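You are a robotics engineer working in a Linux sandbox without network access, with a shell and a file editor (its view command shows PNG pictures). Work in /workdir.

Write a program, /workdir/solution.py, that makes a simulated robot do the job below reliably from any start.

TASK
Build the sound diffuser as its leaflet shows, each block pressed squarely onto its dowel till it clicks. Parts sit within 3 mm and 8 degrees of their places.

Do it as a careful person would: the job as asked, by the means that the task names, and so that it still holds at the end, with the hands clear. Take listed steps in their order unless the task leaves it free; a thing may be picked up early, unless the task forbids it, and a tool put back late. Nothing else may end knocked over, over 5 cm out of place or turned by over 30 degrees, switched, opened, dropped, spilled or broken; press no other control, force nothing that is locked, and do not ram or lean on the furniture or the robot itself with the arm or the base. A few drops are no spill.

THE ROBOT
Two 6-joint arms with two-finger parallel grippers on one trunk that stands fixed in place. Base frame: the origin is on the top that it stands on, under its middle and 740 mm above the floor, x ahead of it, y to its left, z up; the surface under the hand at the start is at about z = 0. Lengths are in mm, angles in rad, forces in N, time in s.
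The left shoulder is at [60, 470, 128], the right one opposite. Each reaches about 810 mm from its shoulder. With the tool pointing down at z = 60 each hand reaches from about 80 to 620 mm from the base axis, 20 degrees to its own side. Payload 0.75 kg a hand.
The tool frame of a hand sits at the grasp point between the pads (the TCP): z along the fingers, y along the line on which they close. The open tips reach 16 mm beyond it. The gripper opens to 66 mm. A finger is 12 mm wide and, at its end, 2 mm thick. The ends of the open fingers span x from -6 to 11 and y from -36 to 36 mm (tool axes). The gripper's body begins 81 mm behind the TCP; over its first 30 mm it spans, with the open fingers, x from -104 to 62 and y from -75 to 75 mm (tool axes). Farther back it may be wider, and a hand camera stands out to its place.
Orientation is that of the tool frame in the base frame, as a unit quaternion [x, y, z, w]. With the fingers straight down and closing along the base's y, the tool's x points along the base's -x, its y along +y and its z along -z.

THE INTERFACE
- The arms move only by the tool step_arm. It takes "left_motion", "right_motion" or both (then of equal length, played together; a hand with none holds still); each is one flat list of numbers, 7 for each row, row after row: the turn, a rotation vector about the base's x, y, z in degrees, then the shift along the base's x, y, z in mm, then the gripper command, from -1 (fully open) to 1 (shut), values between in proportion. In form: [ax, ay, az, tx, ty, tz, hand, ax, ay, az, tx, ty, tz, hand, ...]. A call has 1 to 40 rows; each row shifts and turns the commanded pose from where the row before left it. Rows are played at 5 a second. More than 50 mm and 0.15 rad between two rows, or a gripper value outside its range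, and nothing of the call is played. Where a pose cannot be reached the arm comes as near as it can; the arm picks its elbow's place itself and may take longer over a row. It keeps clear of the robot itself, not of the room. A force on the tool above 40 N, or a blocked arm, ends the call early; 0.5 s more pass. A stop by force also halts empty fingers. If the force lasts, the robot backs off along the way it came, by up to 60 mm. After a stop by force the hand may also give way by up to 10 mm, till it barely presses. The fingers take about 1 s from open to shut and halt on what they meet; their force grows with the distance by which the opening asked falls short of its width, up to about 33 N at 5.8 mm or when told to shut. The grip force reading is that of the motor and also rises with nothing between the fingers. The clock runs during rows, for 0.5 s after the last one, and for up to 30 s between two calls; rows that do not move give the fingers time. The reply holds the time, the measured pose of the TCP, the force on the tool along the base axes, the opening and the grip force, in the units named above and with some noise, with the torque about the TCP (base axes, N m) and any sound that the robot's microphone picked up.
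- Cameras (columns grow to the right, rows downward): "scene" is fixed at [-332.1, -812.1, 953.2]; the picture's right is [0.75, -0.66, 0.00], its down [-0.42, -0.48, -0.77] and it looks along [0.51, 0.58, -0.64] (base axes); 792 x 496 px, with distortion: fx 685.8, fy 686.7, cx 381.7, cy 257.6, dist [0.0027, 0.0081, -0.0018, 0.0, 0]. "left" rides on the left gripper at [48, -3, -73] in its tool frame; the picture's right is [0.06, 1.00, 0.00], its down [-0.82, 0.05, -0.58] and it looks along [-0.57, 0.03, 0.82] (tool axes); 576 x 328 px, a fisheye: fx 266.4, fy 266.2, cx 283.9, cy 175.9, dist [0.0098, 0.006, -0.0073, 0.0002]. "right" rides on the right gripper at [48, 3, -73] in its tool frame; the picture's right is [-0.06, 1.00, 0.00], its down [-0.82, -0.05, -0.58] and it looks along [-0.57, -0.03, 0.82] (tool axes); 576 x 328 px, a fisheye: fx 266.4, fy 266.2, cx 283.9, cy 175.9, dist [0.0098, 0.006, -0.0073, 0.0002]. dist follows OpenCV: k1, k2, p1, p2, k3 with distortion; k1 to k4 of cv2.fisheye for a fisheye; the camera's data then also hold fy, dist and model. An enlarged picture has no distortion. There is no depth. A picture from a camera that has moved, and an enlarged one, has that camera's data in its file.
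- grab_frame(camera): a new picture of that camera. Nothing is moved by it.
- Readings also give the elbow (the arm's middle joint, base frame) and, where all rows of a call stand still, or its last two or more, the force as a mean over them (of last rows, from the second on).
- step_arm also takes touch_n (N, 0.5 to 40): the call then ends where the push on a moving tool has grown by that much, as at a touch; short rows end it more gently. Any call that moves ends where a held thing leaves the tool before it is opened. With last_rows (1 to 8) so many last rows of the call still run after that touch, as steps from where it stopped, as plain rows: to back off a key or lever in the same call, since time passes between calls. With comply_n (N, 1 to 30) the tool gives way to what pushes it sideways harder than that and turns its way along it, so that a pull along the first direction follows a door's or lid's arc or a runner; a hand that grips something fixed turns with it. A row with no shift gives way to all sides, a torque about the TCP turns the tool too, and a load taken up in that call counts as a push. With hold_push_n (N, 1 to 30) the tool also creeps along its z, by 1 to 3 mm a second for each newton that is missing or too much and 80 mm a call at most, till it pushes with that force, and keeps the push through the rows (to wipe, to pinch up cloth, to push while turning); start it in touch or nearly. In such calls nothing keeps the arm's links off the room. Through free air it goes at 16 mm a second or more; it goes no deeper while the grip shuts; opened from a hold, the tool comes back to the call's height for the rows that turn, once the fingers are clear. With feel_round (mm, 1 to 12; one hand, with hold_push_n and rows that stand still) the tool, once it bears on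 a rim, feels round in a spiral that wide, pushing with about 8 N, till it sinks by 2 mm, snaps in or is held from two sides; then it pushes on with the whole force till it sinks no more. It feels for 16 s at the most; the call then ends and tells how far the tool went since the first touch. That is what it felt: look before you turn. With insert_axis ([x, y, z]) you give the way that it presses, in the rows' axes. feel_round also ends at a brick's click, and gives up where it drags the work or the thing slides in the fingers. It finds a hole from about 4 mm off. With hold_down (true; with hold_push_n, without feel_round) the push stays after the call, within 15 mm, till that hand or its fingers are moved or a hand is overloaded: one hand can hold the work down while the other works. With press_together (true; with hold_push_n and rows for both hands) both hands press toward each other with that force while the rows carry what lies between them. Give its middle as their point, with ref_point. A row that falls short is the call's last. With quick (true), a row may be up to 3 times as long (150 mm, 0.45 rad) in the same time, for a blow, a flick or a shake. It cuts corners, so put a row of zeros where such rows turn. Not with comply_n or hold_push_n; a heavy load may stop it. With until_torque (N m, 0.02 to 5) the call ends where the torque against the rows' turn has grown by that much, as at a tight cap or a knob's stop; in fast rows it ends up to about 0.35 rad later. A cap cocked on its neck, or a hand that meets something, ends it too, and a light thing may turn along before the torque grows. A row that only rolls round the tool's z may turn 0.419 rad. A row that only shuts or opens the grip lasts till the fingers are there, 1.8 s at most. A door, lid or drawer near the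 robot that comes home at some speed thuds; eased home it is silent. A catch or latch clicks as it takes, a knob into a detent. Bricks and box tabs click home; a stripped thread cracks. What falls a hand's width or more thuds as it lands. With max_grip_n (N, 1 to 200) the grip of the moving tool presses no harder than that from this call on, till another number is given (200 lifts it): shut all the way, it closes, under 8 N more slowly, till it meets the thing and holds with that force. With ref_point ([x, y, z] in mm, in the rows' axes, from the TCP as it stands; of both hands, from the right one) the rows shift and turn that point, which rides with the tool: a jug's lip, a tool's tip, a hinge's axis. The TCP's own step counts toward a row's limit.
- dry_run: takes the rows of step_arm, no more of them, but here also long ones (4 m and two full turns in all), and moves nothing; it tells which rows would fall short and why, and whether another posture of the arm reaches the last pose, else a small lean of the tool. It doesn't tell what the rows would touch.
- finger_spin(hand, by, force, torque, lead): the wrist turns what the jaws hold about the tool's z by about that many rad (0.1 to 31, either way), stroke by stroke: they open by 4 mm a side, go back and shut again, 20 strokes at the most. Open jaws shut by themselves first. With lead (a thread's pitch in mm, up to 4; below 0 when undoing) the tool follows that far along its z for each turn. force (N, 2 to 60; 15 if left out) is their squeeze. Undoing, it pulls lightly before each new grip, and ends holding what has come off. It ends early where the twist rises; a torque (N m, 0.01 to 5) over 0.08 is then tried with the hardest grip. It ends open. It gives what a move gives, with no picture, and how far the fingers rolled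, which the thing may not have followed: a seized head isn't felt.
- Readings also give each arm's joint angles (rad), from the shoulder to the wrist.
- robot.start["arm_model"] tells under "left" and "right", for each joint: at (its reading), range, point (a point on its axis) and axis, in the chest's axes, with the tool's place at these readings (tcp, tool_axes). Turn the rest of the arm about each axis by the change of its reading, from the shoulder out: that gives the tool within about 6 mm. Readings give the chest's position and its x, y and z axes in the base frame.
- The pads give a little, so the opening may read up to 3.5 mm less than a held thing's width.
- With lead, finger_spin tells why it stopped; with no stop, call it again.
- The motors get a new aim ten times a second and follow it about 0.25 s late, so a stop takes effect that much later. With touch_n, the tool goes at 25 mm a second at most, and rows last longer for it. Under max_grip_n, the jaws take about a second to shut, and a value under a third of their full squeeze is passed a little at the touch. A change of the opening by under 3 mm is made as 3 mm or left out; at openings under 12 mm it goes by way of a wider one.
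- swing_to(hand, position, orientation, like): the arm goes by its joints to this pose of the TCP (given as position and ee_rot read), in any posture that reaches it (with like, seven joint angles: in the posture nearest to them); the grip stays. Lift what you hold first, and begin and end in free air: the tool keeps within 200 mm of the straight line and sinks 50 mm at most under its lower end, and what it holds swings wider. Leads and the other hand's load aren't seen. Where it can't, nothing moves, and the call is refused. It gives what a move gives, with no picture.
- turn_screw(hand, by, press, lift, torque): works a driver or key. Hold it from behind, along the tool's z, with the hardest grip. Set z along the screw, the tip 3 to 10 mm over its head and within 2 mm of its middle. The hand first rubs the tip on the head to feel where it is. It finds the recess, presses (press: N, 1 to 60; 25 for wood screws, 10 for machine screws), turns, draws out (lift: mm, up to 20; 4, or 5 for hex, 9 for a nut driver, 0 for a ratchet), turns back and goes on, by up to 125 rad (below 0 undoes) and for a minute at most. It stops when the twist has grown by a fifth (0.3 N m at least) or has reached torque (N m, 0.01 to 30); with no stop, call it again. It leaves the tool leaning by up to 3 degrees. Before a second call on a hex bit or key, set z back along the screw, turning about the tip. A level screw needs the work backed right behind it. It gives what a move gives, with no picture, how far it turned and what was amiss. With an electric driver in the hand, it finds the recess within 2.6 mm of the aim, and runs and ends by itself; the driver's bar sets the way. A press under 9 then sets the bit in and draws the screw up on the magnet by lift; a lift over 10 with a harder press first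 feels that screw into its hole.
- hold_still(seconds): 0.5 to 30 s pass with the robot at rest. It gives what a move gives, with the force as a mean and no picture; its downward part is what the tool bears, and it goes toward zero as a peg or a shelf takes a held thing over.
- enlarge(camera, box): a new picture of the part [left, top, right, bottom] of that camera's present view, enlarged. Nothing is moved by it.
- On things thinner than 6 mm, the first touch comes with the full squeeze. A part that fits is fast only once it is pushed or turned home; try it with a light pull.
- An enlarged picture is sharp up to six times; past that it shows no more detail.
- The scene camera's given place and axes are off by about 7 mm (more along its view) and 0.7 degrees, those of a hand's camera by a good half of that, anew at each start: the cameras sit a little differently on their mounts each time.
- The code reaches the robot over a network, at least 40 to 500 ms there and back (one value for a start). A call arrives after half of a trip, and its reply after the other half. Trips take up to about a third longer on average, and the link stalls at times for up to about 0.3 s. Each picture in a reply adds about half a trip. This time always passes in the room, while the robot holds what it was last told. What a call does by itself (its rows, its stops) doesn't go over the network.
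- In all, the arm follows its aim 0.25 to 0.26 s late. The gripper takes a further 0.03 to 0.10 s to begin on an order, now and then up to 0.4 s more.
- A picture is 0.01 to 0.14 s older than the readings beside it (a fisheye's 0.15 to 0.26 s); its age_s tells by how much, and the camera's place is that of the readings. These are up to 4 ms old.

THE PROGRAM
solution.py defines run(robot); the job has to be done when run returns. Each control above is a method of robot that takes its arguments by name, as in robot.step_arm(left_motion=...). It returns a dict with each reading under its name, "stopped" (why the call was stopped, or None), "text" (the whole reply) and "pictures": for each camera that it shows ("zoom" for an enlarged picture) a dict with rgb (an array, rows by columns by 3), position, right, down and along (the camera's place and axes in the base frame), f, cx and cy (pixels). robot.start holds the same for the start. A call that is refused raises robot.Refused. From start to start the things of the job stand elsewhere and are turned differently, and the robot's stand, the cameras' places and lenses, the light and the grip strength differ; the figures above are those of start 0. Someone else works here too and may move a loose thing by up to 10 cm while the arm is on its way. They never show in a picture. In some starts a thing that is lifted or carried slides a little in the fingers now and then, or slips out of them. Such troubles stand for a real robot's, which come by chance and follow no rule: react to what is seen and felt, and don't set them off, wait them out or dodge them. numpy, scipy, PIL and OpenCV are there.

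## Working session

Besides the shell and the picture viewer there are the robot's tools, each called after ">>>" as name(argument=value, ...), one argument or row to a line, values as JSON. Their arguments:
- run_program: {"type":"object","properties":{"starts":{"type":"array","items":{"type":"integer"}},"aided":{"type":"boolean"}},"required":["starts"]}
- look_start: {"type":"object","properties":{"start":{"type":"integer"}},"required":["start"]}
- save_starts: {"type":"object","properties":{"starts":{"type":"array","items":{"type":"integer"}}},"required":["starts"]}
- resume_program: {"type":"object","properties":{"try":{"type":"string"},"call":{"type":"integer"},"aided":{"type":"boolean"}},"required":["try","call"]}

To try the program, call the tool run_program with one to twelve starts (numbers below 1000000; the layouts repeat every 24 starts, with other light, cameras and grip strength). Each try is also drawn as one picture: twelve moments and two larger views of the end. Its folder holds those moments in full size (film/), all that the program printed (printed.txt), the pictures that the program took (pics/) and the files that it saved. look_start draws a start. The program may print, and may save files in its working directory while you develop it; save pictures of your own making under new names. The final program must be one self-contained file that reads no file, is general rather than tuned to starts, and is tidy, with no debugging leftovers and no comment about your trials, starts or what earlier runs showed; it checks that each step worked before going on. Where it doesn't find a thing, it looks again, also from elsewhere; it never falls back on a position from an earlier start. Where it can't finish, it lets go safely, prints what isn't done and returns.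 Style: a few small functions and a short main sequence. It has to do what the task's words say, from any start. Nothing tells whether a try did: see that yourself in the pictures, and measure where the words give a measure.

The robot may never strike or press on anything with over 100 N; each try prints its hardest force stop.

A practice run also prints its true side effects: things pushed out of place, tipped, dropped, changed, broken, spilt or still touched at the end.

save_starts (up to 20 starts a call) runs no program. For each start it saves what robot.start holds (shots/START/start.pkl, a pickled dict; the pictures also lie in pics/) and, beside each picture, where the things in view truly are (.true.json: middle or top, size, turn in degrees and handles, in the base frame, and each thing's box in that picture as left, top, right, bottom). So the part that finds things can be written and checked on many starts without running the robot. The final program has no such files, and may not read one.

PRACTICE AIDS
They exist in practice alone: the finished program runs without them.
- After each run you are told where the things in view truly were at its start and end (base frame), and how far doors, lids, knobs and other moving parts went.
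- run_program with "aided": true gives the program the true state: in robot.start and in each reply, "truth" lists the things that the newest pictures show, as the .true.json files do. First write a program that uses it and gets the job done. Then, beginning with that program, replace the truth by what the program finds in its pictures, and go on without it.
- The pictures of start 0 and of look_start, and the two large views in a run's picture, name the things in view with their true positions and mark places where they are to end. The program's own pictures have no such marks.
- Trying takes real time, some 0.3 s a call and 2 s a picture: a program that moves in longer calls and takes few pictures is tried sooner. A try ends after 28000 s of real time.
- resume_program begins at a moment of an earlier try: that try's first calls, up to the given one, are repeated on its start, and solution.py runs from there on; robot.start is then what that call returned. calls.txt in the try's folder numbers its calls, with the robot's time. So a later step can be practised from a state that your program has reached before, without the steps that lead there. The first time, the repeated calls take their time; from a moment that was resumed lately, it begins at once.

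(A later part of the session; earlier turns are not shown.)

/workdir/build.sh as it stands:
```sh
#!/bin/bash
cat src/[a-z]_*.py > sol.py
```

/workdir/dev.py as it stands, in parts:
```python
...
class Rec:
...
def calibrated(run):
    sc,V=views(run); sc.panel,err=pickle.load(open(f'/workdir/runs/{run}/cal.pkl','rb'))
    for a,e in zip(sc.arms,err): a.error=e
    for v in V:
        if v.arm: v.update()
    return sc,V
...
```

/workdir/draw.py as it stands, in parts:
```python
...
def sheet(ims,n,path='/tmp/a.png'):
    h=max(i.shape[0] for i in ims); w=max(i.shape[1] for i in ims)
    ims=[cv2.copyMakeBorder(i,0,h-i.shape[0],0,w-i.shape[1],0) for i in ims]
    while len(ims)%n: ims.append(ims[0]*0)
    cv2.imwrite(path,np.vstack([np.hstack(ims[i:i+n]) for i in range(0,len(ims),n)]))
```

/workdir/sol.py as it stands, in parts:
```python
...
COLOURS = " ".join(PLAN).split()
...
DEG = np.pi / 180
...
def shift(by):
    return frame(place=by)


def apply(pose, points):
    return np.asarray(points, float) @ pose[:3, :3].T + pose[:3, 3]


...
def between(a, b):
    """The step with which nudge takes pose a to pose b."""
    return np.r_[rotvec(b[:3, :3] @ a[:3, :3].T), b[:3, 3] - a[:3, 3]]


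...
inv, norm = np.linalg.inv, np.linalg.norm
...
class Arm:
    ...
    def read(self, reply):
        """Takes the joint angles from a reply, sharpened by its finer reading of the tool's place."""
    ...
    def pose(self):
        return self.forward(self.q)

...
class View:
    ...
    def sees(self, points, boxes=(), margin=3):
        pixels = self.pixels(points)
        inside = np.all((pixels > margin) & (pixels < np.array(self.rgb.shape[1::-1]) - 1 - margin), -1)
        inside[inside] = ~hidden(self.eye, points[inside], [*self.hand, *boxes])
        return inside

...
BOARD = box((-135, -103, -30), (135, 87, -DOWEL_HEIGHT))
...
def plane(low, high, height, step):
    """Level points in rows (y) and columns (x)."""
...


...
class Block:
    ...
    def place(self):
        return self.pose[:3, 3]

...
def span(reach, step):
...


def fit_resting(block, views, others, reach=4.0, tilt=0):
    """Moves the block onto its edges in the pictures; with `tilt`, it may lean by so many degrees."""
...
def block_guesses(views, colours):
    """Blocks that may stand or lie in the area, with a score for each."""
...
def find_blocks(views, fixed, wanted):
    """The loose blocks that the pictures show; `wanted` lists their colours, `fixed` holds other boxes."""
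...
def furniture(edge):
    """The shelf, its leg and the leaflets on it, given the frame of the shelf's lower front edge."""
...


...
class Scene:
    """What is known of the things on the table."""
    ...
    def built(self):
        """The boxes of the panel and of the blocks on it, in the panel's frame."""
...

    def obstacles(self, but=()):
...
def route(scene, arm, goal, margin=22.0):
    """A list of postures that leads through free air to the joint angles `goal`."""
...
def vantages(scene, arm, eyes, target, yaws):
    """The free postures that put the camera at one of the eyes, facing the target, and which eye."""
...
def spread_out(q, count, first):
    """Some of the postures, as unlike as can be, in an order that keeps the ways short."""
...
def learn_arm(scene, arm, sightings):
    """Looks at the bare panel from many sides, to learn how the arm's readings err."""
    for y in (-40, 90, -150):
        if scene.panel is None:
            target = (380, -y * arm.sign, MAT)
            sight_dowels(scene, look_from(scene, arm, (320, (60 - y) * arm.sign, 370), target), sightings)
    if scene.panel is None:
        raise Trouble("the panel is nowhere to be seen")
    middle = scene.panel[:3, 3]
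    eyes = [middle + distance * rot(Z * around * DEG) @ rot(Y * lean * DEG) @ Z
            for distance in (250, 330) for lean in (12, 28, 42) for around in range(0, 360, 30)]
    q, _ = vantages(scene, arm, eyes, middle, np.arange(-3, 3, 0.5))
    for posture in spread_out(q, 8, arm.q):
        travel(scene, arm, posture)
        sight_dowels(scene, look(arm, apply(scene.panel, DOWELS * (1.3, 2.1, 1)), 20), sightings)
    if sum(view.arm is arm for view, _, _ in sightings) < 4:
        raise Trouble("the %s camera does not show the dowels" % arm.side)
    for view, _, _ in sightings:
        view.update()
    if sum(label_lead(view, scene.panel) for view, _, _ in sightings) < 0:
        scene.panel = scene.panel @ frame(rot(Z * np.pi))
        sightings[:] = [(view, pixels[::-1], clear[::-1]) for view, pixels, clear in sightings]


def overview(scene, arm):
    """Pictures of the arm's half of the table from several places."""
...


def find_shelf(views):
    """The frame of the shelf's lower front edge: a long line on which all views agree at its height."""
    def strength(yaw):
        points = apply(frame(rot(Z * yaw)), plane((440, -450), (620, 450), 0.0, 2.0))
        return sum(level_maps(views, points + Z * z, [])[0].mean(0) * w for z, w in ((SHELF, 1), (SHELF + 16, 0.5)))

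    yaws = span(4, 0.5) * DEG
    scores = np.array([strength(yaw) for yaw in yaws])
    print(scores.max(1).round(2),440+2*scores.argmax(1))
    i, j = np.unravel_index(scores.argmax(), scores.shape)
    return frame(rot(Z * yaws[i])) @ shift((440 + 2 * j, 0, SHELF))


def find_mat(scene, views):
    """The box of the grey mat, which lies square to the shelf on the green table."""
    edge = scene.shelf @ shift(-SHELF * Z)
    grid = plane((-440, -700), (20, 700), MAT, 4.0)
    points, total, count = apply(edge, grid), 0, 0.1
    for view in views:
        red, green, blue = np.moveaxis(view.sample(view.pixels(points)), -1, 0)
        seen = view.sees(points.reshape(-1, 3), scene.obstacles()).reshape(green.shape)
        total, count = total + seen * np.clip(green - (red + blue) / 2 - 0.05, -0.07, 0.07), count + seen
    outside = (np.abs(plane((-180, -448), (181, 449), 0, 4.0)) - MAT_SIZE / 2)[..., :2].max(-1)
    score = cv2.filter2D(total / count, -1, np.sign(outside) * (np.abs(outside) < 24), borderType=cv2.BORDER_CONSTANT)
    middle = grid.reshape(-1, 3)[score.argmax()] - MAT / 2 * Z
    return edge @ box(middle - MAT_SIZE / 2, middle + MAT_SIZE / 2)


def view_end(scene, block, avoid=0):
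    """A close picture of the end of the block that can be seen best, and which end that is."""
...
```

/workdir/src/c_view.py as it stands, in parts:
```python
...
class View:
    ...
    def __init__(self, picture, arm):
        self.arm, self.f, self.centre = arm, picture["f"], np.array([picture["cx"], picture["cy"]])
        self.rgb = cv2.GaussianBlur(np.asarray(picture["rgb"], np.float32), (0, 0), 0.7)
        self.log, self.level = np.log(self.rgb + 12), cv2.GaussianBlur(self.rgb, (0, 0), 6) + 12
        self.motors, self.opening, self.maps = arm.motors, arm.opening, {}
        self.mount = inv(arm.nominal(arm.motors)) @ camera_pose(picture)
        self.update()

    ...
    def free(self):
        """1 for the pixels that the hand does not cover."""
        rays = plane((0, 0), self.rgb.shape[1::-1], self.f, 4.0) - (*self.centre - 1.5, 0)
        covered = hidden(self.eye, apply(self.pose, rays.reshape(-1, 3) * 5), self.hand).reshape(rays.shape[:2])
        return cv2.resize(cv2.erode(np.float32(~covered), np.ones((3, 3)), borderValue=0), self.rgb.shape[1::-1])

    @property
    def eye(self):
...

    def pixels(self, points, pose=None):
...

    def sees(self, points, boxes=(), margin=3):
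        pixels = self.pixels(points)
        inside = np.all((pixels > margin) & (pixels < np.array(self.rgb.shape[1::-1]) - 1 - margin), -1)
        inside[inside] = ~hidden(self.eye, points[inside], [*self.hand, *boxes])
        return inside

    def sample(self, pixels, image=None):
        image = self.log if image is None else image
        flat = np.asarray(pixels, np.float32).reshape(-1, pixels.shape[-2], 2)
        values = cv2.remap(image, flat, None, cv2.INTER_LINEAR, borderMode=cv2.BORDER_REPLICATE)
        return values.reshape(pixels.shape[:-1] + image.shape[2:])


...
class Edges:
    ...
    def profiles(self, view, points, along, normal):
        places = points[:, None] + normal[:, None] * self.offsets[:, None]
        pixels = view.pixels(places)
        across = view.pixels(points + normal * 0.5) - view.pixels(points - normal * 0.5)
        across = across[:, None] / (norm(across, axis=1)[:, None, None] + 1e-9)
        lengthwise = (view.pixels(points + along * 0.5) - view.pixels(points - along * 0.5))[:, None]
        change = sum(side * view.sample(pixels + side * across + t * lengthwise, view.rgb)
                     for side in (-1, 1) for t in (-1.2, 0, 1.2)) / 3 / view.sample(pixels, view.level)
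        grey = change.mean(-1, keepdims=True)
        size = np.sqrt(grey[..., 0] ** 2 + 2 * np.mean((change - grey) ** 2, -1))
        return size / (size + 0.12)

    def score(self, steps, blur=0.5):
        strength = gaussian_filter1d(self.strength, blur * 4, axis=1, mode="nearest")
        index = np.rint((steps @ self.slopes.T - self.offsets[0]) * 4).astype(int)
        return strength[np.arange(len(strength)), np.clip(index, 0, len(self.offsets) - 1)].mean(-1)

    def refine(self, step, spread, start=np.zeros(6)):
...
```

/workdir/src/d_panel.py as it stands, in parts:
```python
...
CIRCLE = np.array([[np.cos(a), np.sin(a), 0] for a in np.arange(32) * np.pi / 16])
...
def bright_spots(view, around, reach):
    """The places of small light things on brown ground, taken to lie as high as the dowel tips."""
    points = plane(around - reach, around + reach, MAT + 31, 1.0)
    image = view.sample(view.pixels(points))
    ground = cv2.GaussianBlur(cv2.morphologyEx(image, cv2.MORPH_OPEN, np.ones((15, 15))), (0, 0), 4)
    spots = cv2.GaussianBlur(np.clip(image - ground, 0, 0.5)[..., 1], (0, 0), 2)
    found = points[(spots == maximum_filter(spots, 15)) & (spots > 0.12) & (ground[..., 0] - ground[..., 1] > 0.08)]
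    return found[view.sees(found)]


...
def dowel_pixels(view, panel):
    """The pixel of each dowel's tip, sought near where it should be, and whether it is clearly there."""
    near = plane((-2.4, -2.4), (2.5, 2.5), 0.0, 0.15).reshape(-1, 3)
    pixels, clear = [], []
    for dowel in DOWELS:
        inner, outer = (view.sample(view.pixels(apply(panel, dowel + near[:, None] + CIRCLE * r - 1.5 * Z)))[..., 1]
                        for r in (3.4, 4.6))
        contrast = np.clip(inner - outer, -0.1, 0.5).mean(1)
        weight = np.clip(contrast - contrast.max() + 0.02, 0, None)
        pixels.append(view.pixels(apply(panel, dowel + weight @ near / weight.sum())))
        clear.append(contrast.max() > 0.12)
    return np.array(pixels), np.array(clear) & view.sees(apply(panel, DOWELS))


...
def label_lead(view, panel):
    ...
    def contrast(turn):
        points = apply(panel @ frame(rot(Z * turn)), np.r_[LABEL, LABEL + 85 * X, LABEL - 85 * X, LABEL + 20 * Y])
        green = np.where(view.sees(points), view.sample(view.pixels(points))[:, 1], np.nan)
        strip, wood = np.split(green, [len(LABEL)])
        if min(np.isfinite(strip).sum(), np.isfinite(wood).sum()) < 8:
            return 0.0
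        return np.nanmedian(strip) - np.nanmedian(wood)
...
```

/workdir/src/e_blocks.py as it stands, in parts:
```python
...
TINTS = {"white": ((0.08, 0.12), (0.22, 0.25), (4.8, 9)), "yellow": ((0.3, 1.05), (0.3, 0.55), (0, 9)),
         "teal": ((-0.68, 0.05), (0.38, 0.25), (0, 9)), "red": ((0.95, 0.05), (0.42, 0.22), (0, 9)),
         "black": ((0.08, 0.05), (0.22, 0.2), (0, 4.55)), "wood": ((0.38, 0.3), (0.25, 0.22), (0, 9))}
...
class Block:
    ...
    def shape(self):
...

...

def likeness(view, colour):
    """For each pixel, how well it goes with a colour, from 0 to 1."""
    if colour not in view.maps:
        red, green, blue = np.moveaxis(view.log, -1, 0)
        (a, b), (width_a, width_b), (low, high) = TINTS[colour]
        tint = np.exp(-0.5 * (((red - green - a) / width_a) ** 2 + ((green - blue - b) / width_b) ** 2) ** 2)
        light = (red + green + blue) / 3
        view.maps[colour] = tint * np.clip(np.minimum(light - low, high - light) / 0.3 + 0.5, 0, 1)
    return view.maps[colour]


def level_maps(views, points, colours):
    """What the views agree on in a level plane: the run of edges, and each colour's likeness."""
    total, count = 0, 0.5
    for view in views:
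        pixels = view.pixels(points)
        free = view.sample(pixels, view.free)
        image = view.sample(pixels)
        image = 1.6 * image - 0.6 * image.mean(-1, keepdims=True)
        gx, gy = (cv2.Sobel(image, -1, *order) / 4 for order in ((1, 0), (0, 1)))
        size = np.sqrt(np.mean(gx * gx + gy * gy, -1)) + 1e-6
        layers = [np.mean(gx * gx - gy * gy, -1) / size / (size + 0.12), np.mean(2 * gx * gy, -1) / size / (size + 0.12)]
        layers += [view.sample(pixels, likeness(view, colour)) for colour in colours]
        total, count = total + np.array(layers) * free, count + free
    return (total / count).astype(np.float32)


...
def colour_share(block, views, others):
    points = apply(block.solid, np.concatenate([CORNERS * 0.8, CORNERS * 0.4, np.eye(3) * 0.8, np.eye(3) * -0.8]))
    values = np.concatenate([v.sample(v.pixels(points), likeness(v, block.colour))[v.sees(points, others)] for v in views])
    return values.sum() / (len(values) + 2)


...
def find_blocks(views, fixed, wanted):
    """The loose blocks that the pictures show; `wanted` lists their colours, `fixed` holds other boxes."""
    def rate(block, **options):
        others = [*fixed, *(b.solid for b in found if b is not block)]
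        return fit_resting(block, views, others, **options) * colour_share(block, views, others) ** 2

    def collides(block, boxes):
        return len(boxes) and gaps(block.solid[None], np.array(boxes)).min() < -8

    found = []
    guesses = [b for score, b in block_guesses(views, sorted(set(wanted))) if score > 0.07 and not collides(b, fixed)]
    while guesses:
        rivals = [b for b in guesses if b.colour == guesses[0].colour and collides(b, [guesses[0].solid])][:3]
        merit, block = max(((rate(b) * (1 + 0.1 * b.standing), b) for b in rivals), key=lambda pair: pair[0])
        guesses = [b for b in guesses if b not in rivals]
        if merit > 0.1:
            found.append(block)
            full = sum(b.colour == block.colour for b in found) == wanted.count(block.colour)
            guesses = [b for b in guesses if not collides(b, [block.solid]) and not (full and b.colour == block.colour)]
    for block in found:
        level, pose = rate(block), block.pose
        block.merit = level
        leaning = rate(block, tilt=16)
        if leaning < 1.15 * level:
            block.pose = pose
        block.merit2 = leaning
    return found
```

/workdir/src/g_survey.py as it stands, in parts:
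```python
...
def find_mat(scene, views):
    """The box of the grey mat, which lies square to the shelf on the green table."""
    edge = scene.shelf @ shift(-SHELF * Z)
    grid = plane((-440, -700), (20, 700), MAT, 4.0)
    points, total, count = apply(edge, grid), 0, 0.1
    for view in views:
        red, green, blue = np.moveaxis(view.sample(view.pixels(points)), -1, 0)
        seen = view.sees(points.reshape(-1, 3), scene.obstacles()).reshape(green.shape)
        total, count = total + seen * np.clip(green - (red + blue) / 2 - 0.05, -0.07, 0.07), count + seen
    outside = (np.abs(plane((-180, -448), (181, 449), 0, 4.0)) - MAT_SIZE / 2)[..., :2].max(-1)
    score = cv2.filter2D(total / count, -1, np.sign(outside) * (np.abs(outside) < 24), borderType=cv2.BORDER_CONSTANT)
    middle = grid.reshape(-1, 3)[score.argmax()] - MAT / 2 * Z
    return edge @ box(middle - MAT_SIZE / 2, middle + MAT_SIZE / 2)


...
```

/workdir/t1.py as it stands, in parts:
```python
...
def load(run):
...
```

View /tmp/a.png

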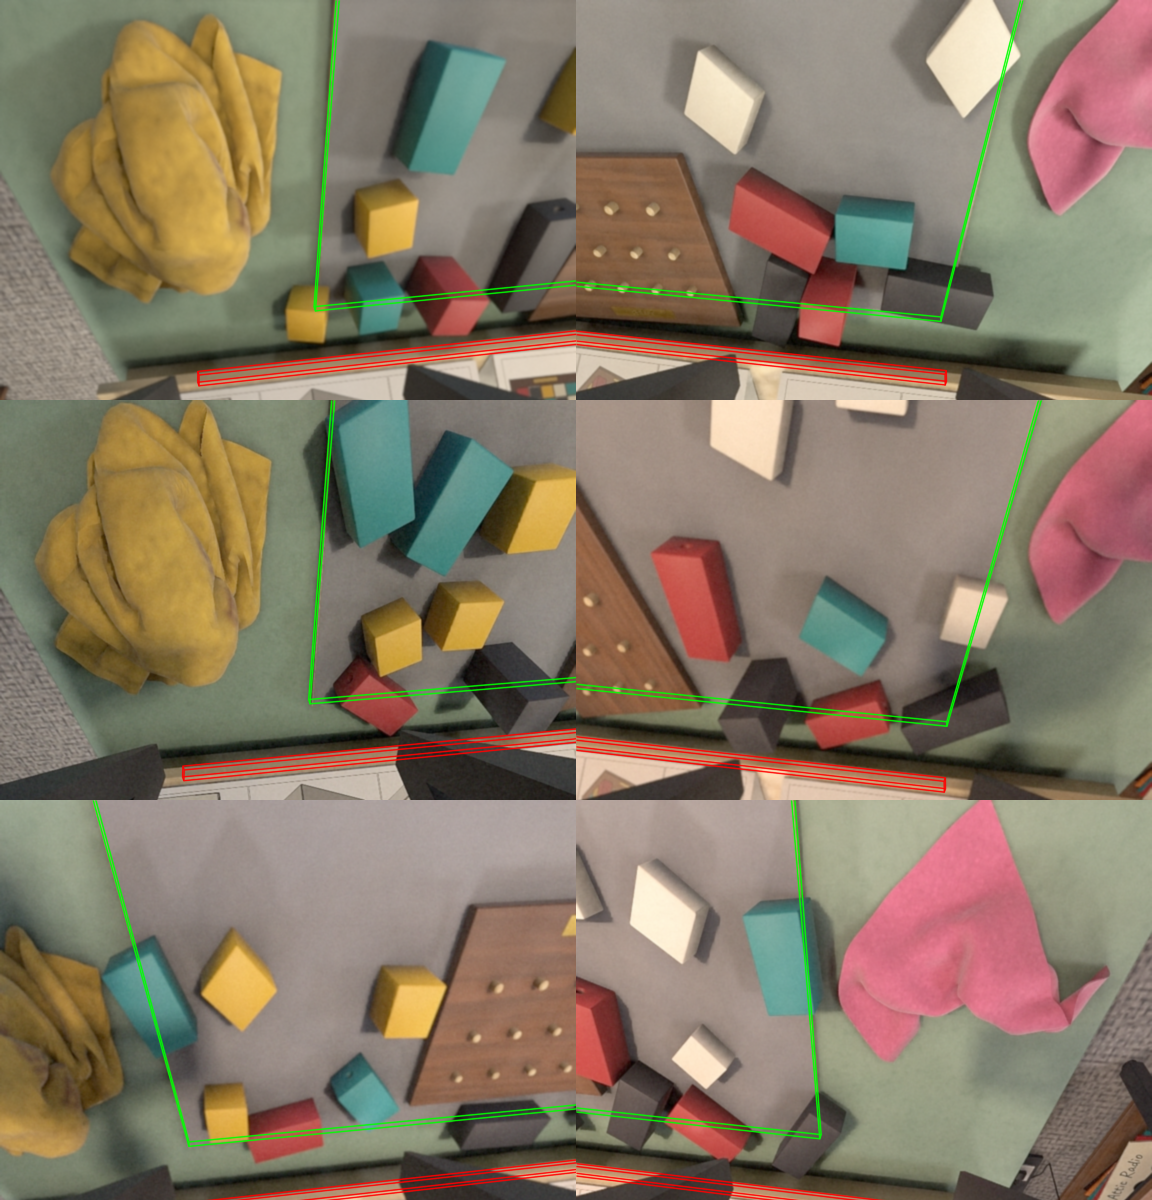

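```bash
cd /workdir; python3 - <<'E'
s=open('/workdir/src/g_survey.py').read()
s=s.replace("    print(scores.max(1).round(2),440+2*scores.argmax(1))\n","").replace("span(4, 0.5) * DEG","span(3, 0.5) * DEG")
s=s.replace('''    for posture in spread_out(q, 8, arm.q):
''','''    far, _ = vantages(scene, arm, np.array([(200, 430, 380), (400, 380, 380)]) * (1, arm.sign, 1), middle, (0, 0.7, -0.7))
    for posture in [*spread_out(q, 8, arm.q), *spread_out(far, 2, arm.q)]:
''')
s=s.replace("seen = view.sees(points.reshape(-1, 3), scene.obstacles())","seen = view.sees(points.reshape(-1, 3), scene.obstacles())")
s+='''

def survey(scene):
    """Looks over the whole table and finds the blocks that are still loose."""
    views = [view for arm in scene.arms for view in overview(scene, arm)]
    if scene.mat is None:
        scene.shelf = find_shelf(views)
    wanted = [colour for dowel, colour in enumerate(COLOURS) if dowel not in scene.done]
    scene.blocks = find_blocks(views, [*scene.panel @ scene.built(), *furniture(scene.shelf)], wanted)
    if scene.mat is None:
        scene.mat = find_mat(scene, views)
'''
open('/workdir/src/g_survey.py','w').write(s)
E
./build.sh
cat >> dev.py <<'E'
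def dump(sc,name):
    pickle.dump(dict(panel=sc.panel,err=[a.error for a in sc.arms],shelf=sc.shelf,mat=sc.mat,done=list(sc.done),blocks=[(b.colour,b.pose,b.sure) for b in sc.blocks],
        arms=[(a.lag,a.grip,a.strain) for a in sc.arms]),open(name,'wb'))
def restore(sc,name):
    import sol
    d=pickle.load(open(name,'rb')); sc.panel,sc.shelf,sc.mat,sc.done=d['panel'],d['shelf'],d['mat'],d['done']
    sc.blocks=[sol.Block(*b) for b in d['blocks']]
    for a,e,(l,g,st) in zip(sc.arms,d['err'],d['arms']): a.error,a.lag,a.grip,a.strain=e,l,g,st
    return sc
E
cat > solution.py <<'E'
import sys; sys.path.insert(0,'/workdir')
from sol import *; import dev,pickle,draw
def run(robot):
    robot=dev.Rec(robot); sc=Scene(robot); S=[]
    for arm in sc.arms: learn_arm(sc,arm,S)
    pickle.dump((sc.panel,[a.error for a in sc.arms]),open('cal.pkl','wb'))
    survey(sc); dev.dump(sc,'s0.pkl'); E=[]
    for i,b in sorted(enumerate(sc.blocks),key=lambda p:p[1].place[1]):
        if b.colour in ('white','yellow') and i%3: continue
        v,e=view_end(sc,b); E.append((i,e,robot.n))
        if e and not b.standing:
            v,e=view_end(sc,b,e); E.append((i,e,robot.n))
    pickle.dump(E,open('ends.pkl','wb'))
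E
python3 - <<'E'
import sys,time; sys.path.insert(0,'/workdir')
from sol import *; import dev,pickle
import sol
sc,O,V=dev.survey('013_start21'); sc.shelf=find_shelf(O[0]+O[1]); sc.blocks=[Block(c,p) for c,p in pickle.load(open(f'runs/013_start21/blocks.pkl','rb'))]; sc.mat=find_mat(sc,O[0]+O[1])
def fake(scene,arm,q):
    t=time.time(); w=route(scene,arm,q); arm.motors=q-arm.error[:6]; print(arm.side,len(w),round(time.time()-t,2),arm.pose[:3,3].round(),end=' ')
sol.travel=fake; sol.look=lambda *a:None
for b in sc.blocks[:8]:
    t=time.time(); print(b.colour,b.standing,view_end(sc,b),round(time.time()-t,1))
for a in sc.arms: overview(sc,a)
E
```

```text
left 2 0.01 [320. 326. 151.] white True (None, 1) 0.6
left 2 0.01 [384. 406. 152.] white True (None, 1) 0.5
right 2 0.01 [ 343. -172.  172.] yellow True (None, 1) 0.5
right 2 0.01 [ 493. -160.  170.] yellow True (None, 1) 0.5
right 3 0.02 [ 457. -183.  122.] red False (None, 1) 0.3
left 2 0.01 [316. 272. 141.] white True (None, 1) 0.6
left 2 0.01 [301. 313. 141.] red False (None, 1) 0.2
right 2 0.01 [280. 139. 123.] red False (None, -1) 0.3
right 2 0.01 [ 295. -109.  298.] right 2 0.01 [ 288. -130.  324.] right 2 0.01 [ 413. -203.  309.] right 2 0.01 [ 452. -334.  302.] right 2 0.01 [ 393. -463.  311.] right 2 0.01 [ 321. -369.  297.] right 2 0.01 [ 270. -425.  326.] right 2 0.01 [ 225. -264.  332.] left 2 0.01 [294. 109. 299.] left 2 0.01 [286. 129. 324.] left 2 0.01 [412. 201. 310.] left 2 0.01 [450. 334. 303.] left 2 0.01 [391. 463. 312.] left 2 0.01 [319. 368. 298.] left 2 0.01 [268. 424. 326.] left 2 0.01 [223. 264. 332.] 
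```

>>> run_program(
  starts=[2,5,6,8,9,11,12,13,14,16,19,20],
)

```text
start 2: the program did not end by itself; ended at 131 s after 63 calls; force stops 0; side effects: none; picture: runs/014_start2/film.png
truly, at the start (base frame, mm): diffuser panel middle [375.0, -80.0, 25.0], turned -90.0 degrees; red diffuser block middle [458.0, 262.0, 31.0], turned -4.0 degrees; yellow diffuser block middle [350.0, -358.0, 34.0], turned -66.0 degrees; black diffuser block middle [385.0, 114.0, 31.0], turned 13.0 degrees; white diffuser block middle [242.0, 127.0, 24.0], turned 87.0 degrees; teal diffuser block middle [329.0, -433.0, 31.0], turned 74.0 degrees; white diffuser block middle [369.0, 330.0, 24.0], turned 127.0 degrees; black diffuser block middle [467.0, -259.0, 31.0], turned -114.0 degrees; teal diffuser block middle [462.0, 331.0, 31.0], turned 111.0 degrees; red diffuser block middle [475.0, -365.0, 54.0], turned -98.0 degrees; yellow diffuser block middle [498.0, -455.0, 34.0], turned -93.0 degrees; teal diffuser block middle [387.0, -262.0, 31.0], turned -59.0 degrees; white diffuser block middle [297.0, 214.0, 24.0], turned -98.0 degrees; yellow diffuser block middle [315.0, -285.0, 34.0], turned -97.0 degrees; black diffuser block middle [482.0, 187.0, 31.0], turned 3.0 degrees; red diffuser block middle [230.0, 247.0, 31.0], turned -166.0 degrees
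truly, at the end (base frame, mm): diffuser panel middle [375.0, -80.0, 25.0], turned -90.0 degrees; red diffuser block middle [458.0, 262.0, 31.0], turned -4.0 degrees; yellow diffuser block middle [350.0, -358.0, 34.0], turned -66.0 degrees; black diffuser block middle [385.0, 114.0, 31.0], turned 13.0 degrees; white diffuser block middle [242.0, 127.0, 24.0], turned 87.0 degrees; teal diffuser block middle [329.0, -433.0, 31.0], turned 74.0 degrees; white diffuser block middle [369.0, 330.0, 24.0], turned 127.0 degrees; black diffuser block middle [467.0, -259.0, 31.0], turned -114.0 degrees; teal diffuser block middle [462.0, 331.0, 31.0], turned 111.0 degrees; red diffuser block middle [475.0, -365.0, 54.0], turned -98.0 degrees; yellow diffuser block middle [498.0, -455.0, 34.0], turned -93.0 degrees; teal diffuser block middle [387.0, -262.0, 31.0], turned -59.0 degrees; white diffuser block middle [297.0, 214.0, 24.0], turned -98.0 degrees; yellow diffuser block middle [315.0, -285.0, 34.0], turned -97.0 degrees; black diffuser block middle [482.0, 187.0, 31.0], turned 3.0 degrees; red diffuser block middle [230.0, 247.0, 31.0], turned -166.0 degrees

start 5: the simulator could not run this start; take another

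start 6: the simulator could not run this start; take another

start 8: the simulator could not run this start; take another

start 9: the program did not end by itself; ended at 205 s after 81 calls; force stops 0; side effects: none; picture: runs/014_start9/film.png
truly, at the start (base frame, mm): diffuser panel middle [362.0, -11.0, 25.0], turned 171.0 degrees; red diffuser block middle [499.0, 410.0, 27.0], turned 90.0 degrees; yellow diffuser block middle [316.0, -387.0, 34.0], turned -162.0 degrees; black diffuser block middle [382.0, 370.0, 31.0], turned 96.0 degrees; white diffuser block middle [315.0, 175.0, 24.0], turned -94.0 degrees; teal diffuser block middle [383.0, -199.0, 31.0], turned 71.0 degrees; white diffuser block middle [473.0, 263.0, 24.0], turned -60.0 degrees; black diffuser block middle [508.0, -325.0, 31.0], turned -15.0 degrees; teal diffuser block middle [275.0, 334.0, 31.0], turned -28.0 degrees; red diffuser block middle [392.0, -319.0, 31.0], turned 16.0 degrees; yellow diffuser block middle [414.0, -413.0, 34.0], turned 72.0 degrees; teal diffuser block middle [501.0, -426.0, 31.0], turned -6.0 degrees; white diffuser block middle [246.0, 168.0, 24.0], turned 173.0 degrees; yellow diffuser block middle [315.0, -235.0, 34.0], turned -97.0 degrees; black diffuser block middle [475.0, 175.0, 64.0], turned -81.0 degrees; red diffuser block middle [394.0, 230.0, 31.0], turned 153.0 degrees
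truly, at the end (base frame, mm): diffuser panel middle [362.0, -11.0, 25.0], turned 171.0 degrees; red diffuser block middle [499.0, 410.0, 27.0], turned 90.0 degrees; yellow diffuser block middle [316.0, -387.0, 34.0], turned -162.0 degrees; black diffuser block middle [382.0, 370.0, 31.0], turned 96.0 degrees; white diffuser block middle [315.0, 175.0, 24.0], turned -94.0 degrees; teal diffuser block middle [383.0, -199.0, 31.0], turned 71.0 degrees; white diffuser block middle [473.0, 263.0, 24.0], turned -60.0 degrees; black diffuser block middle [508.0, -325.0, 31.0], turned -15.0 degrees; teal diffuser block middle [275.0, 334.0, 31.0], turned -28.0 degrees; red diffuser block middle [392.0, -319.0, 31.0], turned 16.0 degrees; yellow diffuser block middle [414.0, -413.0, 34.0], turned 72.0 degrees; teal diffuser block middle [501.0, -426.0, 31.0], turned -6.0 degrees; white diffuser block middle [246.0, 168.0, 24.0], turned 173.0 degrees; yellow diffuser block middle [315.0, -235.0, 34.0], turned -97.0 degrees; black diffuser block middle [475.0, 175.0, 64.0], turned -81.0 degrees; red diffuser block middle [394.0, 230.0, 31.0], turned 153.0 degrees

start 11: the simulator could not run this start; take another

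start 12: the simulator could not run this start; take another

start 13: the simulator could not run this start; take another

start 14: the program ran to its end; ended at 354 s after 118 calls; force stops 0; side effects: none; picture: runs/014_start14/film.png
truly, at the start (base frame, mm): diffuser panel middle [377.0, 26.0, 25.0], turned -90.0 degrees; red diffuser block middle [479.0, 280.0, 31.0], turned 142.0 degrees; yellow diffuser block middle [378.0, -256.0, 34.0], turned 145.0 degrees; black diffuser block middle [486.0, 432.0, 31.0], turned 54.0 degrees; white diffuser block middle [259.0, 340.0, 24.0], turned 44.0 degrees; teal diffuser block middle [395.0, -158.0, 31.0], turned 101.0 degrees; white diffuser block middle [338.0, 389.0, 24.0], turned -176.0 degrees; black diffuser block middle [478.0, -179.0, 64.0], turned -88.0 degrees; teal diffuser block middle [396.0, 311.0, 44.0], turned -93.0 degrees; red diffuser block middle [467.0, -299.0, 31.0], turned -108.0 degrees; yellow diffuser block middle [295.0, -358.0, 34.0], turned 180.0 degrees; teal diffuser block middle [412.0, -388.0, 31.0], turned -54.0 degrees; white diffuser block middle [252.0, 212.0, 24.0], turned 26.0 degrees; yellow diffuser block middle [318.0, -179.0, 34.0], turned -97.0 degrees; black diffuser block middle [495.0, 201.0, 31.0], turned -33.0 degrees; red diffuser block middle [397.0, 231.0, 54.0], turned -86.0 degrees
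truly, at the end (base frame, mm): diffuser panel middle [377.0, 26.0, 25.0], turned -90.0 degrees; red diffuser block middle [479.0, 280.0, 31.0], turned 142.0 degrees; yellow diffuser block middle [378.0, -256.0, 34.0], turned 145.0 degrees; black diffuser block middle [486.0, 432.0, 31.0], turned 54.0 degrees; white diffuser block middle [259.0, 340.0, 24.0], turned 44.0 degrees; teal diffuser block middle [395.0, -158.0, 31.0], turned 103.0 degrees; white diffuser block middle [338.0, 389.0, 24.0], turned -176.0 degrees; black diffuser block middle [478.0, -179.0, 64.0], turned -88.0 degrees; teal diffuser block middle [394.0, 366.0, 44.0], turned -98.0 degrees; red diffuser block middle [467.0, -299.0, 31.0], turned -112.0 degrees; yellow diffuser block middle [295.0, -358.0, 34.0], turned 180.0 degrees; teal diffuser block middle [412.0, -388.0, 31.0], turned -55.0 degrees; white diffuser block middle [252.0, 212.0, 24.0], turned 26.0 degrees; yellow diffuser block middle [318.0, -179.0, 34.0], turned -97.0 degrees; black diffuser block middle [495.0, 201.0, 31.0], turned -34.0 degrees; red diffuser block middle [397.0, 231.0, 54.0], turned -86.0 degrees

start 16: the program ran to its end; ended at 420 s after 115 calls; force stops 0; side effects: none; picture: runs/014_start16/film.png
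truly, at the start (base frame, mm): diffuser panel middle [391.0, 21.0, 25.0], turned 89.0 degrees; red diffuser block middle [416.0, 293.0, 31.0], turned -180.0 degrees; yellow diffuser block middle [488.0, -339.0, 34.0], turned -2.0 degrees; black diffuser block middle [486.0, 285.0, 64.0], turned -2.0 degrees; white diffuser block middle [205.0, 309.0, 24.0], turned -18.0 degrees; teal diffuser block middle [399.0, -289.0, 31.0], turned 133.0 degrees; white diffuser block middle [360.0, 412.0, 24.0], turned 13.0 degrees; black diffuser block middle [444.0, -178.0, 31.0], turned -142.0 degrees; teal diffuser block middle [284.0, 380.0, 31.0], turned -19.0 degrees; red diffuser block middle [470.0, -274.0, 54.0], turned -96.0 degrees; yellow diffuser block middle [390.0, -391.0, 34.0], turned 13.0 degrees; teal diffuser block middle [309.0, -357.0, 31.0], turned 127.0 degrees; white diffuser block middle [210.0, 204.0, 24.0], turned -138.0 degrees; yellow diffuser block middle [315.0, -227.0, 34.0], turned -13.0 degrees; black diffuser block middle [453.0, 215.0, 64.0], turned -79.0 degrees; red diffuser block middle [380.0, 205.0, 31.0], turned 35.0 degrees
truly, at the end (base frame, mm): diffuser panel middle [391.0, 21.0, 25.0], turned 89.0 degrees; red diffuser block middle [416.0, 293.0, 31.0], turned -180.0 degrees; yellow diffuser block middle [488.0, -339.0, 34.0], turned -2.0 degrees; black diffuser block middle [486.0, 285.0, 64.0], turned -2.0 degrees; white diffuser block middle [205.0, 309.0, 24.0], turned -18.0 degrees; teal diffuser block middle [399.0, -289.0, 31.0], turned 133.0 degrees; white diffuser block middle [360.0, 412.0, 24.0], turned 13.0 degrees; black diffuser block middle [444.0, -178.0, 31.0], turned -142.0 degrees; teal diffuser block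 middle [284.0, 380.0, 31.0], turned -19.0 degrees; red diffuser block middle [470.0, -274.0, 54.0], turned -96.0 degrees; yellow diffuser block middle [390.0, -391.0, 34.0], turned 13.0 degrees; teal diffuser block middle [309.0, -357.0, 31.0], turned 127.0 degrees; white diffuser block middle [210.0, 204.0, 24.0], turned -138.0 degrees; yellow diffuser block middle [315.0, -227.0, 34.0], turned -13.0 degrees; black diffuser block middle [453.0, 215.0, 64.0], turned -79.0 degrees; red diffuser block middle [380.0, 205.0, 31.0], turned 35.0 degrees

start 19: the program did not end by itself; ended at 206 s after 81 calls; force stops 0; side effects: none; picture: runs/014_start19/film.png
truly, at the start (base frame, mm): diffuser panel middle [397.0, -17.0, 25.0], turned -2.0 degrees; red diffuser block middle [456.0, 211.0, 54.0], turned -99.0 degrees; yellow diffuser block middle [327.0, -356.0, 34.0], turned 13.0 degrees; black diffuser block middle [481.0, 296.0, 31.0], turned -8.0 degrees; white diffuser block middle [222.0, 182.0, 24.0], turned 168.0 degrees; teal diffuser block middle [387.0, -281.0, 44.0], turned -98.0 degrees; white diffuser block middle [325.0, 308.0, 24.0], turned -145.0 degrees; black diffuser block middle [467.0, -279.0, 64.0], turned -87.0 degrees; teal diffuser block middle [376.0, 209.0, 44.0], turned -92.0 degrees; red diffuser block middle [486.0, -400.0, 31.0], turned 74.0 degrees; yellow diffuser block middle [347.0, -477.0, 34.0], turned 46.0 degrees; teal diffuser block middle [489.0, -475.0, 31.0], turned -77.0 degrees; white diffuser block middle [296.0, 207.0, 24.0], turned -91.0 degrees; yellow diffuser block middle [314.0, -213.0, 34.0], turned -140.0 degrees; black diffuser block middle [488.0, 138.0, 31.0], turned -13.0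 degrees; red diffuser block middle [442.0, -187.0, 31.0], turned 20.0 degrees
truly, at the end (base frame, mm): diffuser panel middle [397.0, -17.0, 25.0], turned -2.0 degrees; red diffuser block middle [456.0, 211.0, 54.0], turned -99.0 degrees; yellow diffuser block middle [327.0, -356.0, 34.0], turned 13.0 degrees; black diffuser block middle [481.0, 296.0, 31.0], turned -8.0 degrees; white diffuser block middle [222.0, 182.0, 24.0], turned 168.0 degrees; teal diffuser block middle [387.0, -281.0, 44.0], turned -98.0 degrees; white diffuser block middle [325.0, 308.0, 24.0], turned -145.0 degrees; black diffuser block middle [467.0, -279.0, 64.0], turned -87.0 degrees; teal diffuser block middle [376.0, 209.0, 44.0], turned -92.0 degrees; red diffuser block middle [486.0, -400.0, 31.0], turned 74.0 degrees; yellow diffuser block middle [347.0, -477.0, 34.0], turned 46.0 degrees; teal diffuser block middle [489.0, -475.0, 31.0], turned -77.0 degrees; white diffuser block middle [296.0, 207.0, 24.0], turned -91.0 degrees; yellow diffuser block middle [314.0, -213.0, 34.0], turned -140.0 degrees; black diffuser block middle [488.0, 138.0, 31.0], turned -13.0 degrees; red diffuser block middle [442.0, -187.0, 31.0], turned 20.0 degrees

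start 20: the program did not end by itself; ended at 250 s after 79 calls; force stops 0; side effects: none; picture: runs/014_start20/film.png
truly, at the start (base frame, mm): diffuser panel middle [363.0, -72.0, 25.0], turned -1.0 degrees; red diffuser block middle [493.0, 405.0, 28.0], turned 84.0 degrees; yellow diffuser block middle [404.0, -426.0, 34.0], turned 52.0 degrees; black diffuser block middle [367.0, 367.0, 31.0], turned 133.0 degrees; white diffuser block middle [264.0, 232.0, 24.0], turned -180.0 degrees; teal diffuser block middle [414.0, -248.0, 31.0], turned -17.0 degrees; white diffuser block middle [483.0, 272.0, 24.0], turned -164.0 degrees; black diffuser block middle [479.0, -236.0, 64.0], turned -89.0 degrees; teal diffuser block middle [488.0, 170.0, 31.0], turned 57.0 degrees; red diffuser block middle [509.0, -328.0, 31.0], turned -18.0 degrees; yellow diffuser block middle [297.0, -393.0, 34.0], turned 11.0 degrees; teal diffuser block middle [379.0, -332.0, 31.0], turned 76.0 degrees; white diffuser block middle [231.0, 166.0, 24.0], turned -76.0 degrees; yellow diffuser block middle [319.0, -233.0, 34.0], turned -98.0 degrees; black diffuser block middle [282.0, 335.0, 31.0], turned 138.0 degrees; red diffuser block middle [406.0, 175.0, 54.0], turned -87.0 degrees
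truly, at the end (base frame, mm): diffuser panel middle [363.0, -72.0, 25.0], turned -1.0 degrees; red diffuser block middle [493.0, 405.0, 28.0], turned 84.0 degrees; yellow diffuser block middle [404.0, -426.0, 34.0], turned 52.0 degrees; black diffuser block middle [367.0, 367.0, 31.0], turned 133.0 degrees; white diffuser block middle [264.0, 232.0, 24.0], turned -180.0 degrees; teal diffuser block middle [414.0, -248.0, 31.0], turned -17.0 degrees; white diffuser block middle [483.0, 272.0, 24.0], turned -164.0 degrees; black diffuser block middle [479.0, -236.0, 64.0], turned -89.0 degrees; teal diffuser block middle [488.0, 170.0, 31.0], turned 57.0 degrees; red diffuser block middle [509.0, -328.0, 31.0], turned -18.0 degrees; yellow diffuser block middle [297.0, -393.0, 34.0], turned 11.0 degrees; teal diffuser block middle [379.0, -332.0, 31.0], turned 76.0 degrees; white diffuser block middle [231.0, 166.0, 24.0], turned -76.0 degrees; yellow diffuser block middle [319.0, -233.0, 34.0], turned -98.0 degrees; black diffuser block middle [282.0, 335.0, 31.0], turned 138.0 degrees; red diffuser block middle [406.0, 175.0, 54.0], turned -87.0 degrees
```

```bash
cd /workdir; for d in runs/014_*; do echo $d $(ls $d | tr '\n' ' '); tail -n 3 $d/printed.txt 2>/dev/null; tail -n 2 $d/calls.txt 2>/dev/null | cut -c1-200; done; free -m; cat /sys/fs/cgroup/memory.max /sys/fs/cgroup/memory.events /sys/fs/cgroup/memory.peak 2>/dev/null; df -h /workdir | tail -1; dmesg 2>/dev/null | tail -5
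```

```text
runs/014_start11 cal.pkl log.pkl pics printed.txt solution.py
runs/014_start12 log.pkl pics printed.txt solution.py
runs/014_start13 cal.pkl log.pkl pics printed.txt solution.py
runs/014_start14 cal.pkl calls.txt ends.pkl film film.png log.pkl pics printed.txt s0.pkl solution.py
117 354.0 s step_arm
118 354.3 s enlarge
runs/014_start16 cal.pkl calls.txt ends.pkl film film.png log.pkl pics printed.txt s0.pkl solution.py
114 418.3 s step_arm
115 419.1 s enlarge
runs/014_start19 cal.pkl calls.txt film film.png log.pkl pics printed.txt solution.py
80 204.5 s step_arm
81 205.6 s enlarge
runs/014_start2 cal.pkl calls.txt film film.png log.pkl pics printed.txt solution.py
62 128.3 s enlarge
63 130.6 s step_arm
runs/014_start20 cal.pkl calls.txt film film.png log.pkl pics printed.txt solution.py
78 219.0 s step_arm
79 249.3 s enlarge
runs/014_start5 cal.pkl log.pkl pics printed.txt solution.py
runs/014_start6 cal.pkl log.pkl pics printed.txt solution.py
runs/014_start8 cal.pkl log.pkl pics printed.txt solution.py
runs/014_start9 cal.pkl calls.txt film film.png log.pkl pics printed.txt solution.py
80 203.4 s step_arm
81 204.6 s enlarge
               total        used        free      shared  buff/cache   available
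Mem:            3984         349        3458          13         396        3635
Swap:              0           0           0
/dev/vda        252G  2.5G   79G   4% /
```

```bash
cd /workdir; cat > p14.py <<'E'
import sys,time,resource; sys.path.insert(0,'/workdir')
from sol import *; import dev,pickle
rss=lambda:resource.getrusage(0).ru_maxrss//1024
print('base',rss())
sc,V=dev.calibrated('014_start14'); print('views',len(V),rss())
L=dev.read('014_start14'); first=pickle.load(open('runs/014_start14/ends.pkl','rb'))[0][2]
W=[v for v in V if v.call<first][-16:]; del V,L
t=time.time(); sc.shelf=find_shelf(W); print('shelf',time.time()-t,rss())
t=time.time(); g=block_guesses(W,sorted(set(COLOURS))); print('guess',time.time()-t,rss())
t=time.time(); F=find_blocks(W,[sc.panel@BOARD,*furniture(sc.shelf)],COLOURS); print('blocks',len(F),time.time()-t,rss())
E
OMP_NUM_THREADS=1 python3 p14.py
```

```text
base 91
views 53 736
shelf 2.5727734565734863 751
guess 5.564540147781372 751
blocks 15 18.699119329452515 1720
```

```bash
cd /workdir; python3 - <<'E'
def sub(path,*pairs):
    s=open(path).read()
    for a,b in pairs:
        assert a in s,(path,a)
        s=s.replace(a,b)
    open(path,'w').write(s)
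sub('src/c_view.py',
('''        self.log, self.level = np.log(self.rgb + 12), cv2.GaussianBlur(self.rgb, (0, 0), 6) + 12
        self.motors, self.opening, self.maps = arm.motors, arm.opening, {}
''','''        self.size = np.array(self.rgb.shape[1::-1])
        self.level = cv2.GaussianBlur(cv2.resize(self.rgb, None, None, 0.25, 0.25, cv2.INTER_AREA), (0, 0), 1.5) + 12
        self.motors, self.opening = arm.motors, arm.opening
'''),
('''self.rgb.shape[1::-1], self.f, 4.0)''','''self.size, self.f, 4.0)'''),
('''        return cv2.resize(cv2.erode(np.float32(~covered), np.ones((3, 3)), borderValue=0), self.rgb.shape[1::-1])
''','''        return cv2.erode(np.float32(~covered), np.ones((3, 3)), borderValue=0)
'''),
('''(pixels < np.array(self.rgb.shape[1::-1]) - 1 - margin)''','''(pixels < self.size - 1 - margin)'''),
('''    def sample(self, pixels, image=None):
        image = self.log if image is None else image
        flat = np.asarray(pixels, np.float32).reshape(-1, pixels.shape[-2], 2)
        values = cv2.remap(image, flat, None, cv2.INTER_LINEAR, borderMode=cv2.BORDER_REPLICATE)
        return values.reshape(pixels.shape[:-1] + image.shape[2:])
''','''    def sample(self, image, pixels):
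        flat = np.float32((pixels + 0.5) * len(image) / self.size[1] - 0.5).reshape(-1, pixels.shape[-2], 2)
        values = cv2.remap(image, flat, None, cv2.INTER_LINEAR, borderMode=cv2.BORDER_REPLICATE)
        return values.reshape(pixels.shape[:-1] + image.shape[2:])

    def colours(self, points):
        """The logarithms of red, green and blue where the points show."""
        return np.log(self.sample(self.rgb, self.pixels(points)) + 12)
'''),
('''view.sample(pixels + side * across + t * lengthwise, view.rgb)''','''view.sample(view.rgb, pixels + side * across + t * lengthwise)'''),
('''view.sample(pixels, view.level)''','''view.sample(view.level, pixels)'''),
('''    def score(self, steps, blur=0.5):
        strength = gaussian_filter1d(self.strength, blur * 4, axis=1, mode="nearest")
        index = np.rint((steps @ self.slopes.T - self.offsets[0]) * 4).astype(int)
        return strength[np.arange(len(strength)), np.clip(index, 0, len(self.offsets) - 1)].mean(-1)
''','''    def score(self, steps):
        """For each step, how strong the edges are on which it puts the points."""
        every, total = len(self.slopes) // 400 + 1, np.zeros(len(steps))
        steps = np.asfortranarray(steps * 4, np.float32)
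        for strength, slope in zip(gaussian_filter1d(self.strength[::every], 2, mode="nearest"), self.slopes[::every]):
            total += strength.take((steps @ np.float32(slope) + len(strength) / 2).astype(int), mode="clip")
        return total
'''))
sub('src/d_panel.py',
("image = view.sample(view.pixels(points))","image = view.colours(points)"),
("(view.sample(view.pixels(apply(panel, dowel + near[:, None] + CIRCLE * r - 1.5 * Z)))[..., 1]\n                        for r in (3.4, 4.6))","(view.colours(apply(panel, dowel + near[:, None] + CIRCLE * r - 1.5 * Z))[..., 1] for r in (3.4, 4.6))"),
("view.sample(view.pixels(points))[:, 1]","view.colours(points)[:, 1]"))
sub('src/e_blocks.py',
('''

def likeness(view, colour):
    """For each pixel, how well it goes with a colour, from 0 to 1."""
    if colour not in view.maps:
        red, green, blue = np.moveaxis(view.log, -1, 0)
        (a, b), (width_a, width_b), (low, high) = TINTS[colour]
        tint = np.exp(-0.5 * (((red - green - a) / width_a) ** 2 + ((green - blue - b) / width_b) ** 2) ** 2)
        light = (red + green + blue) / 3
        view.maps[colour] = tint * np.clip(np.minimum(light - low, high - light) / 0.3 + 0.5, 0, 1)
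    return view.maps[colour]
''','''
def likeness(image, colour):
    """For each pixel, how well it goes with a colour, from 0 to 1."""
    red, green, blue = np.moveaxis(image, -1, 0)
    (a, b), (width_a, width_b), (low, high) = TINTS[colour]
    tint = np.exp(-0.5 * (((red - green - a) / width_a) ** 2 + ((green - blue - b) / width_b) ** 2) ** 2)
    light = (red + green + blue) / 3
    return tint * np.clip(np.minimum(light - low, high - light) / 0.3 + 0.5, 0, 1)
'''),
('''        pixels = view.pixels(points)
        free = view.sample(pixels, view.free)
        image = view.sample(pixels)
        image = 1.6 * image - 0.6 * image.mean(-1, keepdims=True)
        gx, gy = (cv2.Sobel(image, -1, *order) / 4 for order in ((1, 0), (0, 1)))
        size = np.sqrt(np.mean(gx * gx + gy * gy, -1)) + 1e-6
        layers = [np.mean(gx * gx - gy * gy, -1) / size / (size + 0.12), np.mean(2 * gx * gy, -1) / size / (size + 0.12)]
        layers += [view.sample(pixels, likeness(view, colour)) for colour in colours]
        total, count = total + np.array(layers) * free, count + free
    return (total / count).astype(np.float32)
''','''        free, image = view.sample(view.free, view.pixels(points)), view.colours(points)
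        vivid = cv2.transform(image, 1.6 * np.eye(3) - 0.2)
        gx, gy = (cv2.Sobel(vivid, -1, *order, scale=0.25) for order in ((1, 0), (0, 1)))
        xx, yy, xy = (cv2.transform(a * b, np.full((1, 3), 1 / 3)) for a, b in ((gx, gx), (gy, gy), (gx, gy)))
        size = xx + yy + 0.12 * np.sqrt(xx + yy) + 1e-6
        layers = [(xx - yy) / size, 2 * xy / size, *(likeness(image, colour) for colour in colours)]
        total, count = total + np.array(layers) * free, count + free
    return total / count
'''),
("[v.sample(v.pixels(points), likeness(v, block.colour))[v.sees(points, others)] for v in views]","[likeness(view.colours(points), block.colour)[view.sees(points, others)] for view in views]"),
("        block.merit = level\n",""),("        block.merit2 = leaning\n",""),
('''        leaning = rate(block, tilt=16)
        if leaning < 1.15 * level:''','''        if rate(block, tilt=16) < 1.15 * level:'''))
sub('src/g_survey.py',("view.sample(view.pixels(points))","view.colours(points)"))
E
./build.sh; OMP_NUM_THREADS=1 python3 -m cProfile -s tottime p14.py | head -30
```

```text
base 94
views 53 349
shelf 1.860652208328247 366
guess 4.80306601524353 366
blocks 15 10.936225891113281 366
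         3556267 function calls (3523324 primitive calls) in 18.843 seconds

   Ordered by: internal time

   ncalls  tottime  percall  cumtime  percall filename:lineno(function)
      808    6.480    0.008    6.480    0.008 {filter2D}
    11187    1.545    0.000    2.607    0.000 sol.py:323(pixels)
   220432    1.497    0.000    1.528    0.000 sol.py:51(apply)
   202578    1.137    0.000    1.137    0.000 {method 'reduce' of 'numpy.ufunc' objects}
     3328    1.114    0.000    2.715    0.001 sol.py:91(hidden)
    10161    0.943    0.000    0.943    0.000 {remap}
     8001    0.464    0.000    0.849    0.000 sol.py:403(<genexpr>)
      148    0.399    0.003    0.461    0.003 sol.py:417(refine)
    10161    0.345    0.000    1.300    0.000 sol.py:333(sample)
       56    0.341    0.006    0.341    0.006 {imdecode}
       20    0.299    0.015    6.892    0.345 sol.py:647(rectangles)
       74    0.259    0.003    0.532    0.007 sol.py:409(score)
     1264    0.231    0.000    0.266    0.000 sol.py:624(likeness)
    34171    0.219    0.000    0.219    0.000 {built-in method numpy.array}
     2368    0.195    0.000    2.536    0.001 sol.py:361(outline)
       38    0.193    0.005    4.391    0.116 sol.py:633(level_maps)
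      106    0.164    0.002    0.164    0.002 {GaussianBlur}
     1143    0.162    0.000    1.605    0.001 sol.py:397(profiles)
     1216    0.160    0.000    0.160    0.000 {Sobel}
    24844    0.158    0.000    0.158    0.000 {method 'take' of 'numpy.ndarray' objects}
```

```bash
cd /workdir; cat > p15.py <<'E'
import sys,time; sys.path.insert(0,'/workdir')
from sol import *; import dev,pickle,draw
ims=[]; out=[]
for run in sys.argv[1:]:
    sc,V=dev.calibrated(run); dev.restore(sc,f'runs/{run}/s0.pkl'); V={v.call:v for v in V}
    for i,e,n in pickle.load(open(f'runs/{run}/ends.pkl','rb')):
        if not e: print(run,i,'none'); continue
        b=Block(sc.blocks[i].colour,sc.blocks[i].pose); v=V[n]; q=fit_resting(b,[v],sc.obstacles(but=[sc.blocks[i]])); d=between(sc.blocks[i].pose,b.pose)
        F=b.pose@shift((0,0,e*b.length/2)); pts=apply(F,plane((-25,-25),(25,25),0,.5)); ray=v.eye-F[:3,3]; c=e*ray@F[:3,2]/norm(ray)
        L=v.colours(pts); out.append((run,i,b.colour,b.standing,c,L))
        im=(np.exp(L)-12)[...,::-1]; im=np.ascontiguousarray(np.clip(im/np.median(im.max(-1))*140,0,255).astype('u1'))
        im=cv2.copyMakeBorder(im,26,0,0,4,0); cv2.putText(im,'%d %s c%.2f'%(i,'S' if b.standing else 'L',c),(2,11),0,.36,(255,255,0)); cv2.putText(im,'q%.2f d%.1f %.1f'%(q,norm(d[3:]),d[2]/DEG),(2,23),0,.36,(255,255,0)); ims.append(im)
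draw.sheet(ims,12); pickle.dump(out,open('/tmp/faces.pkl','wb'))
E
python3 p15.py 014_start14 014_start16
```

```text
014_start14 7 none
014_start14 12 none
014_start16 0 none
```

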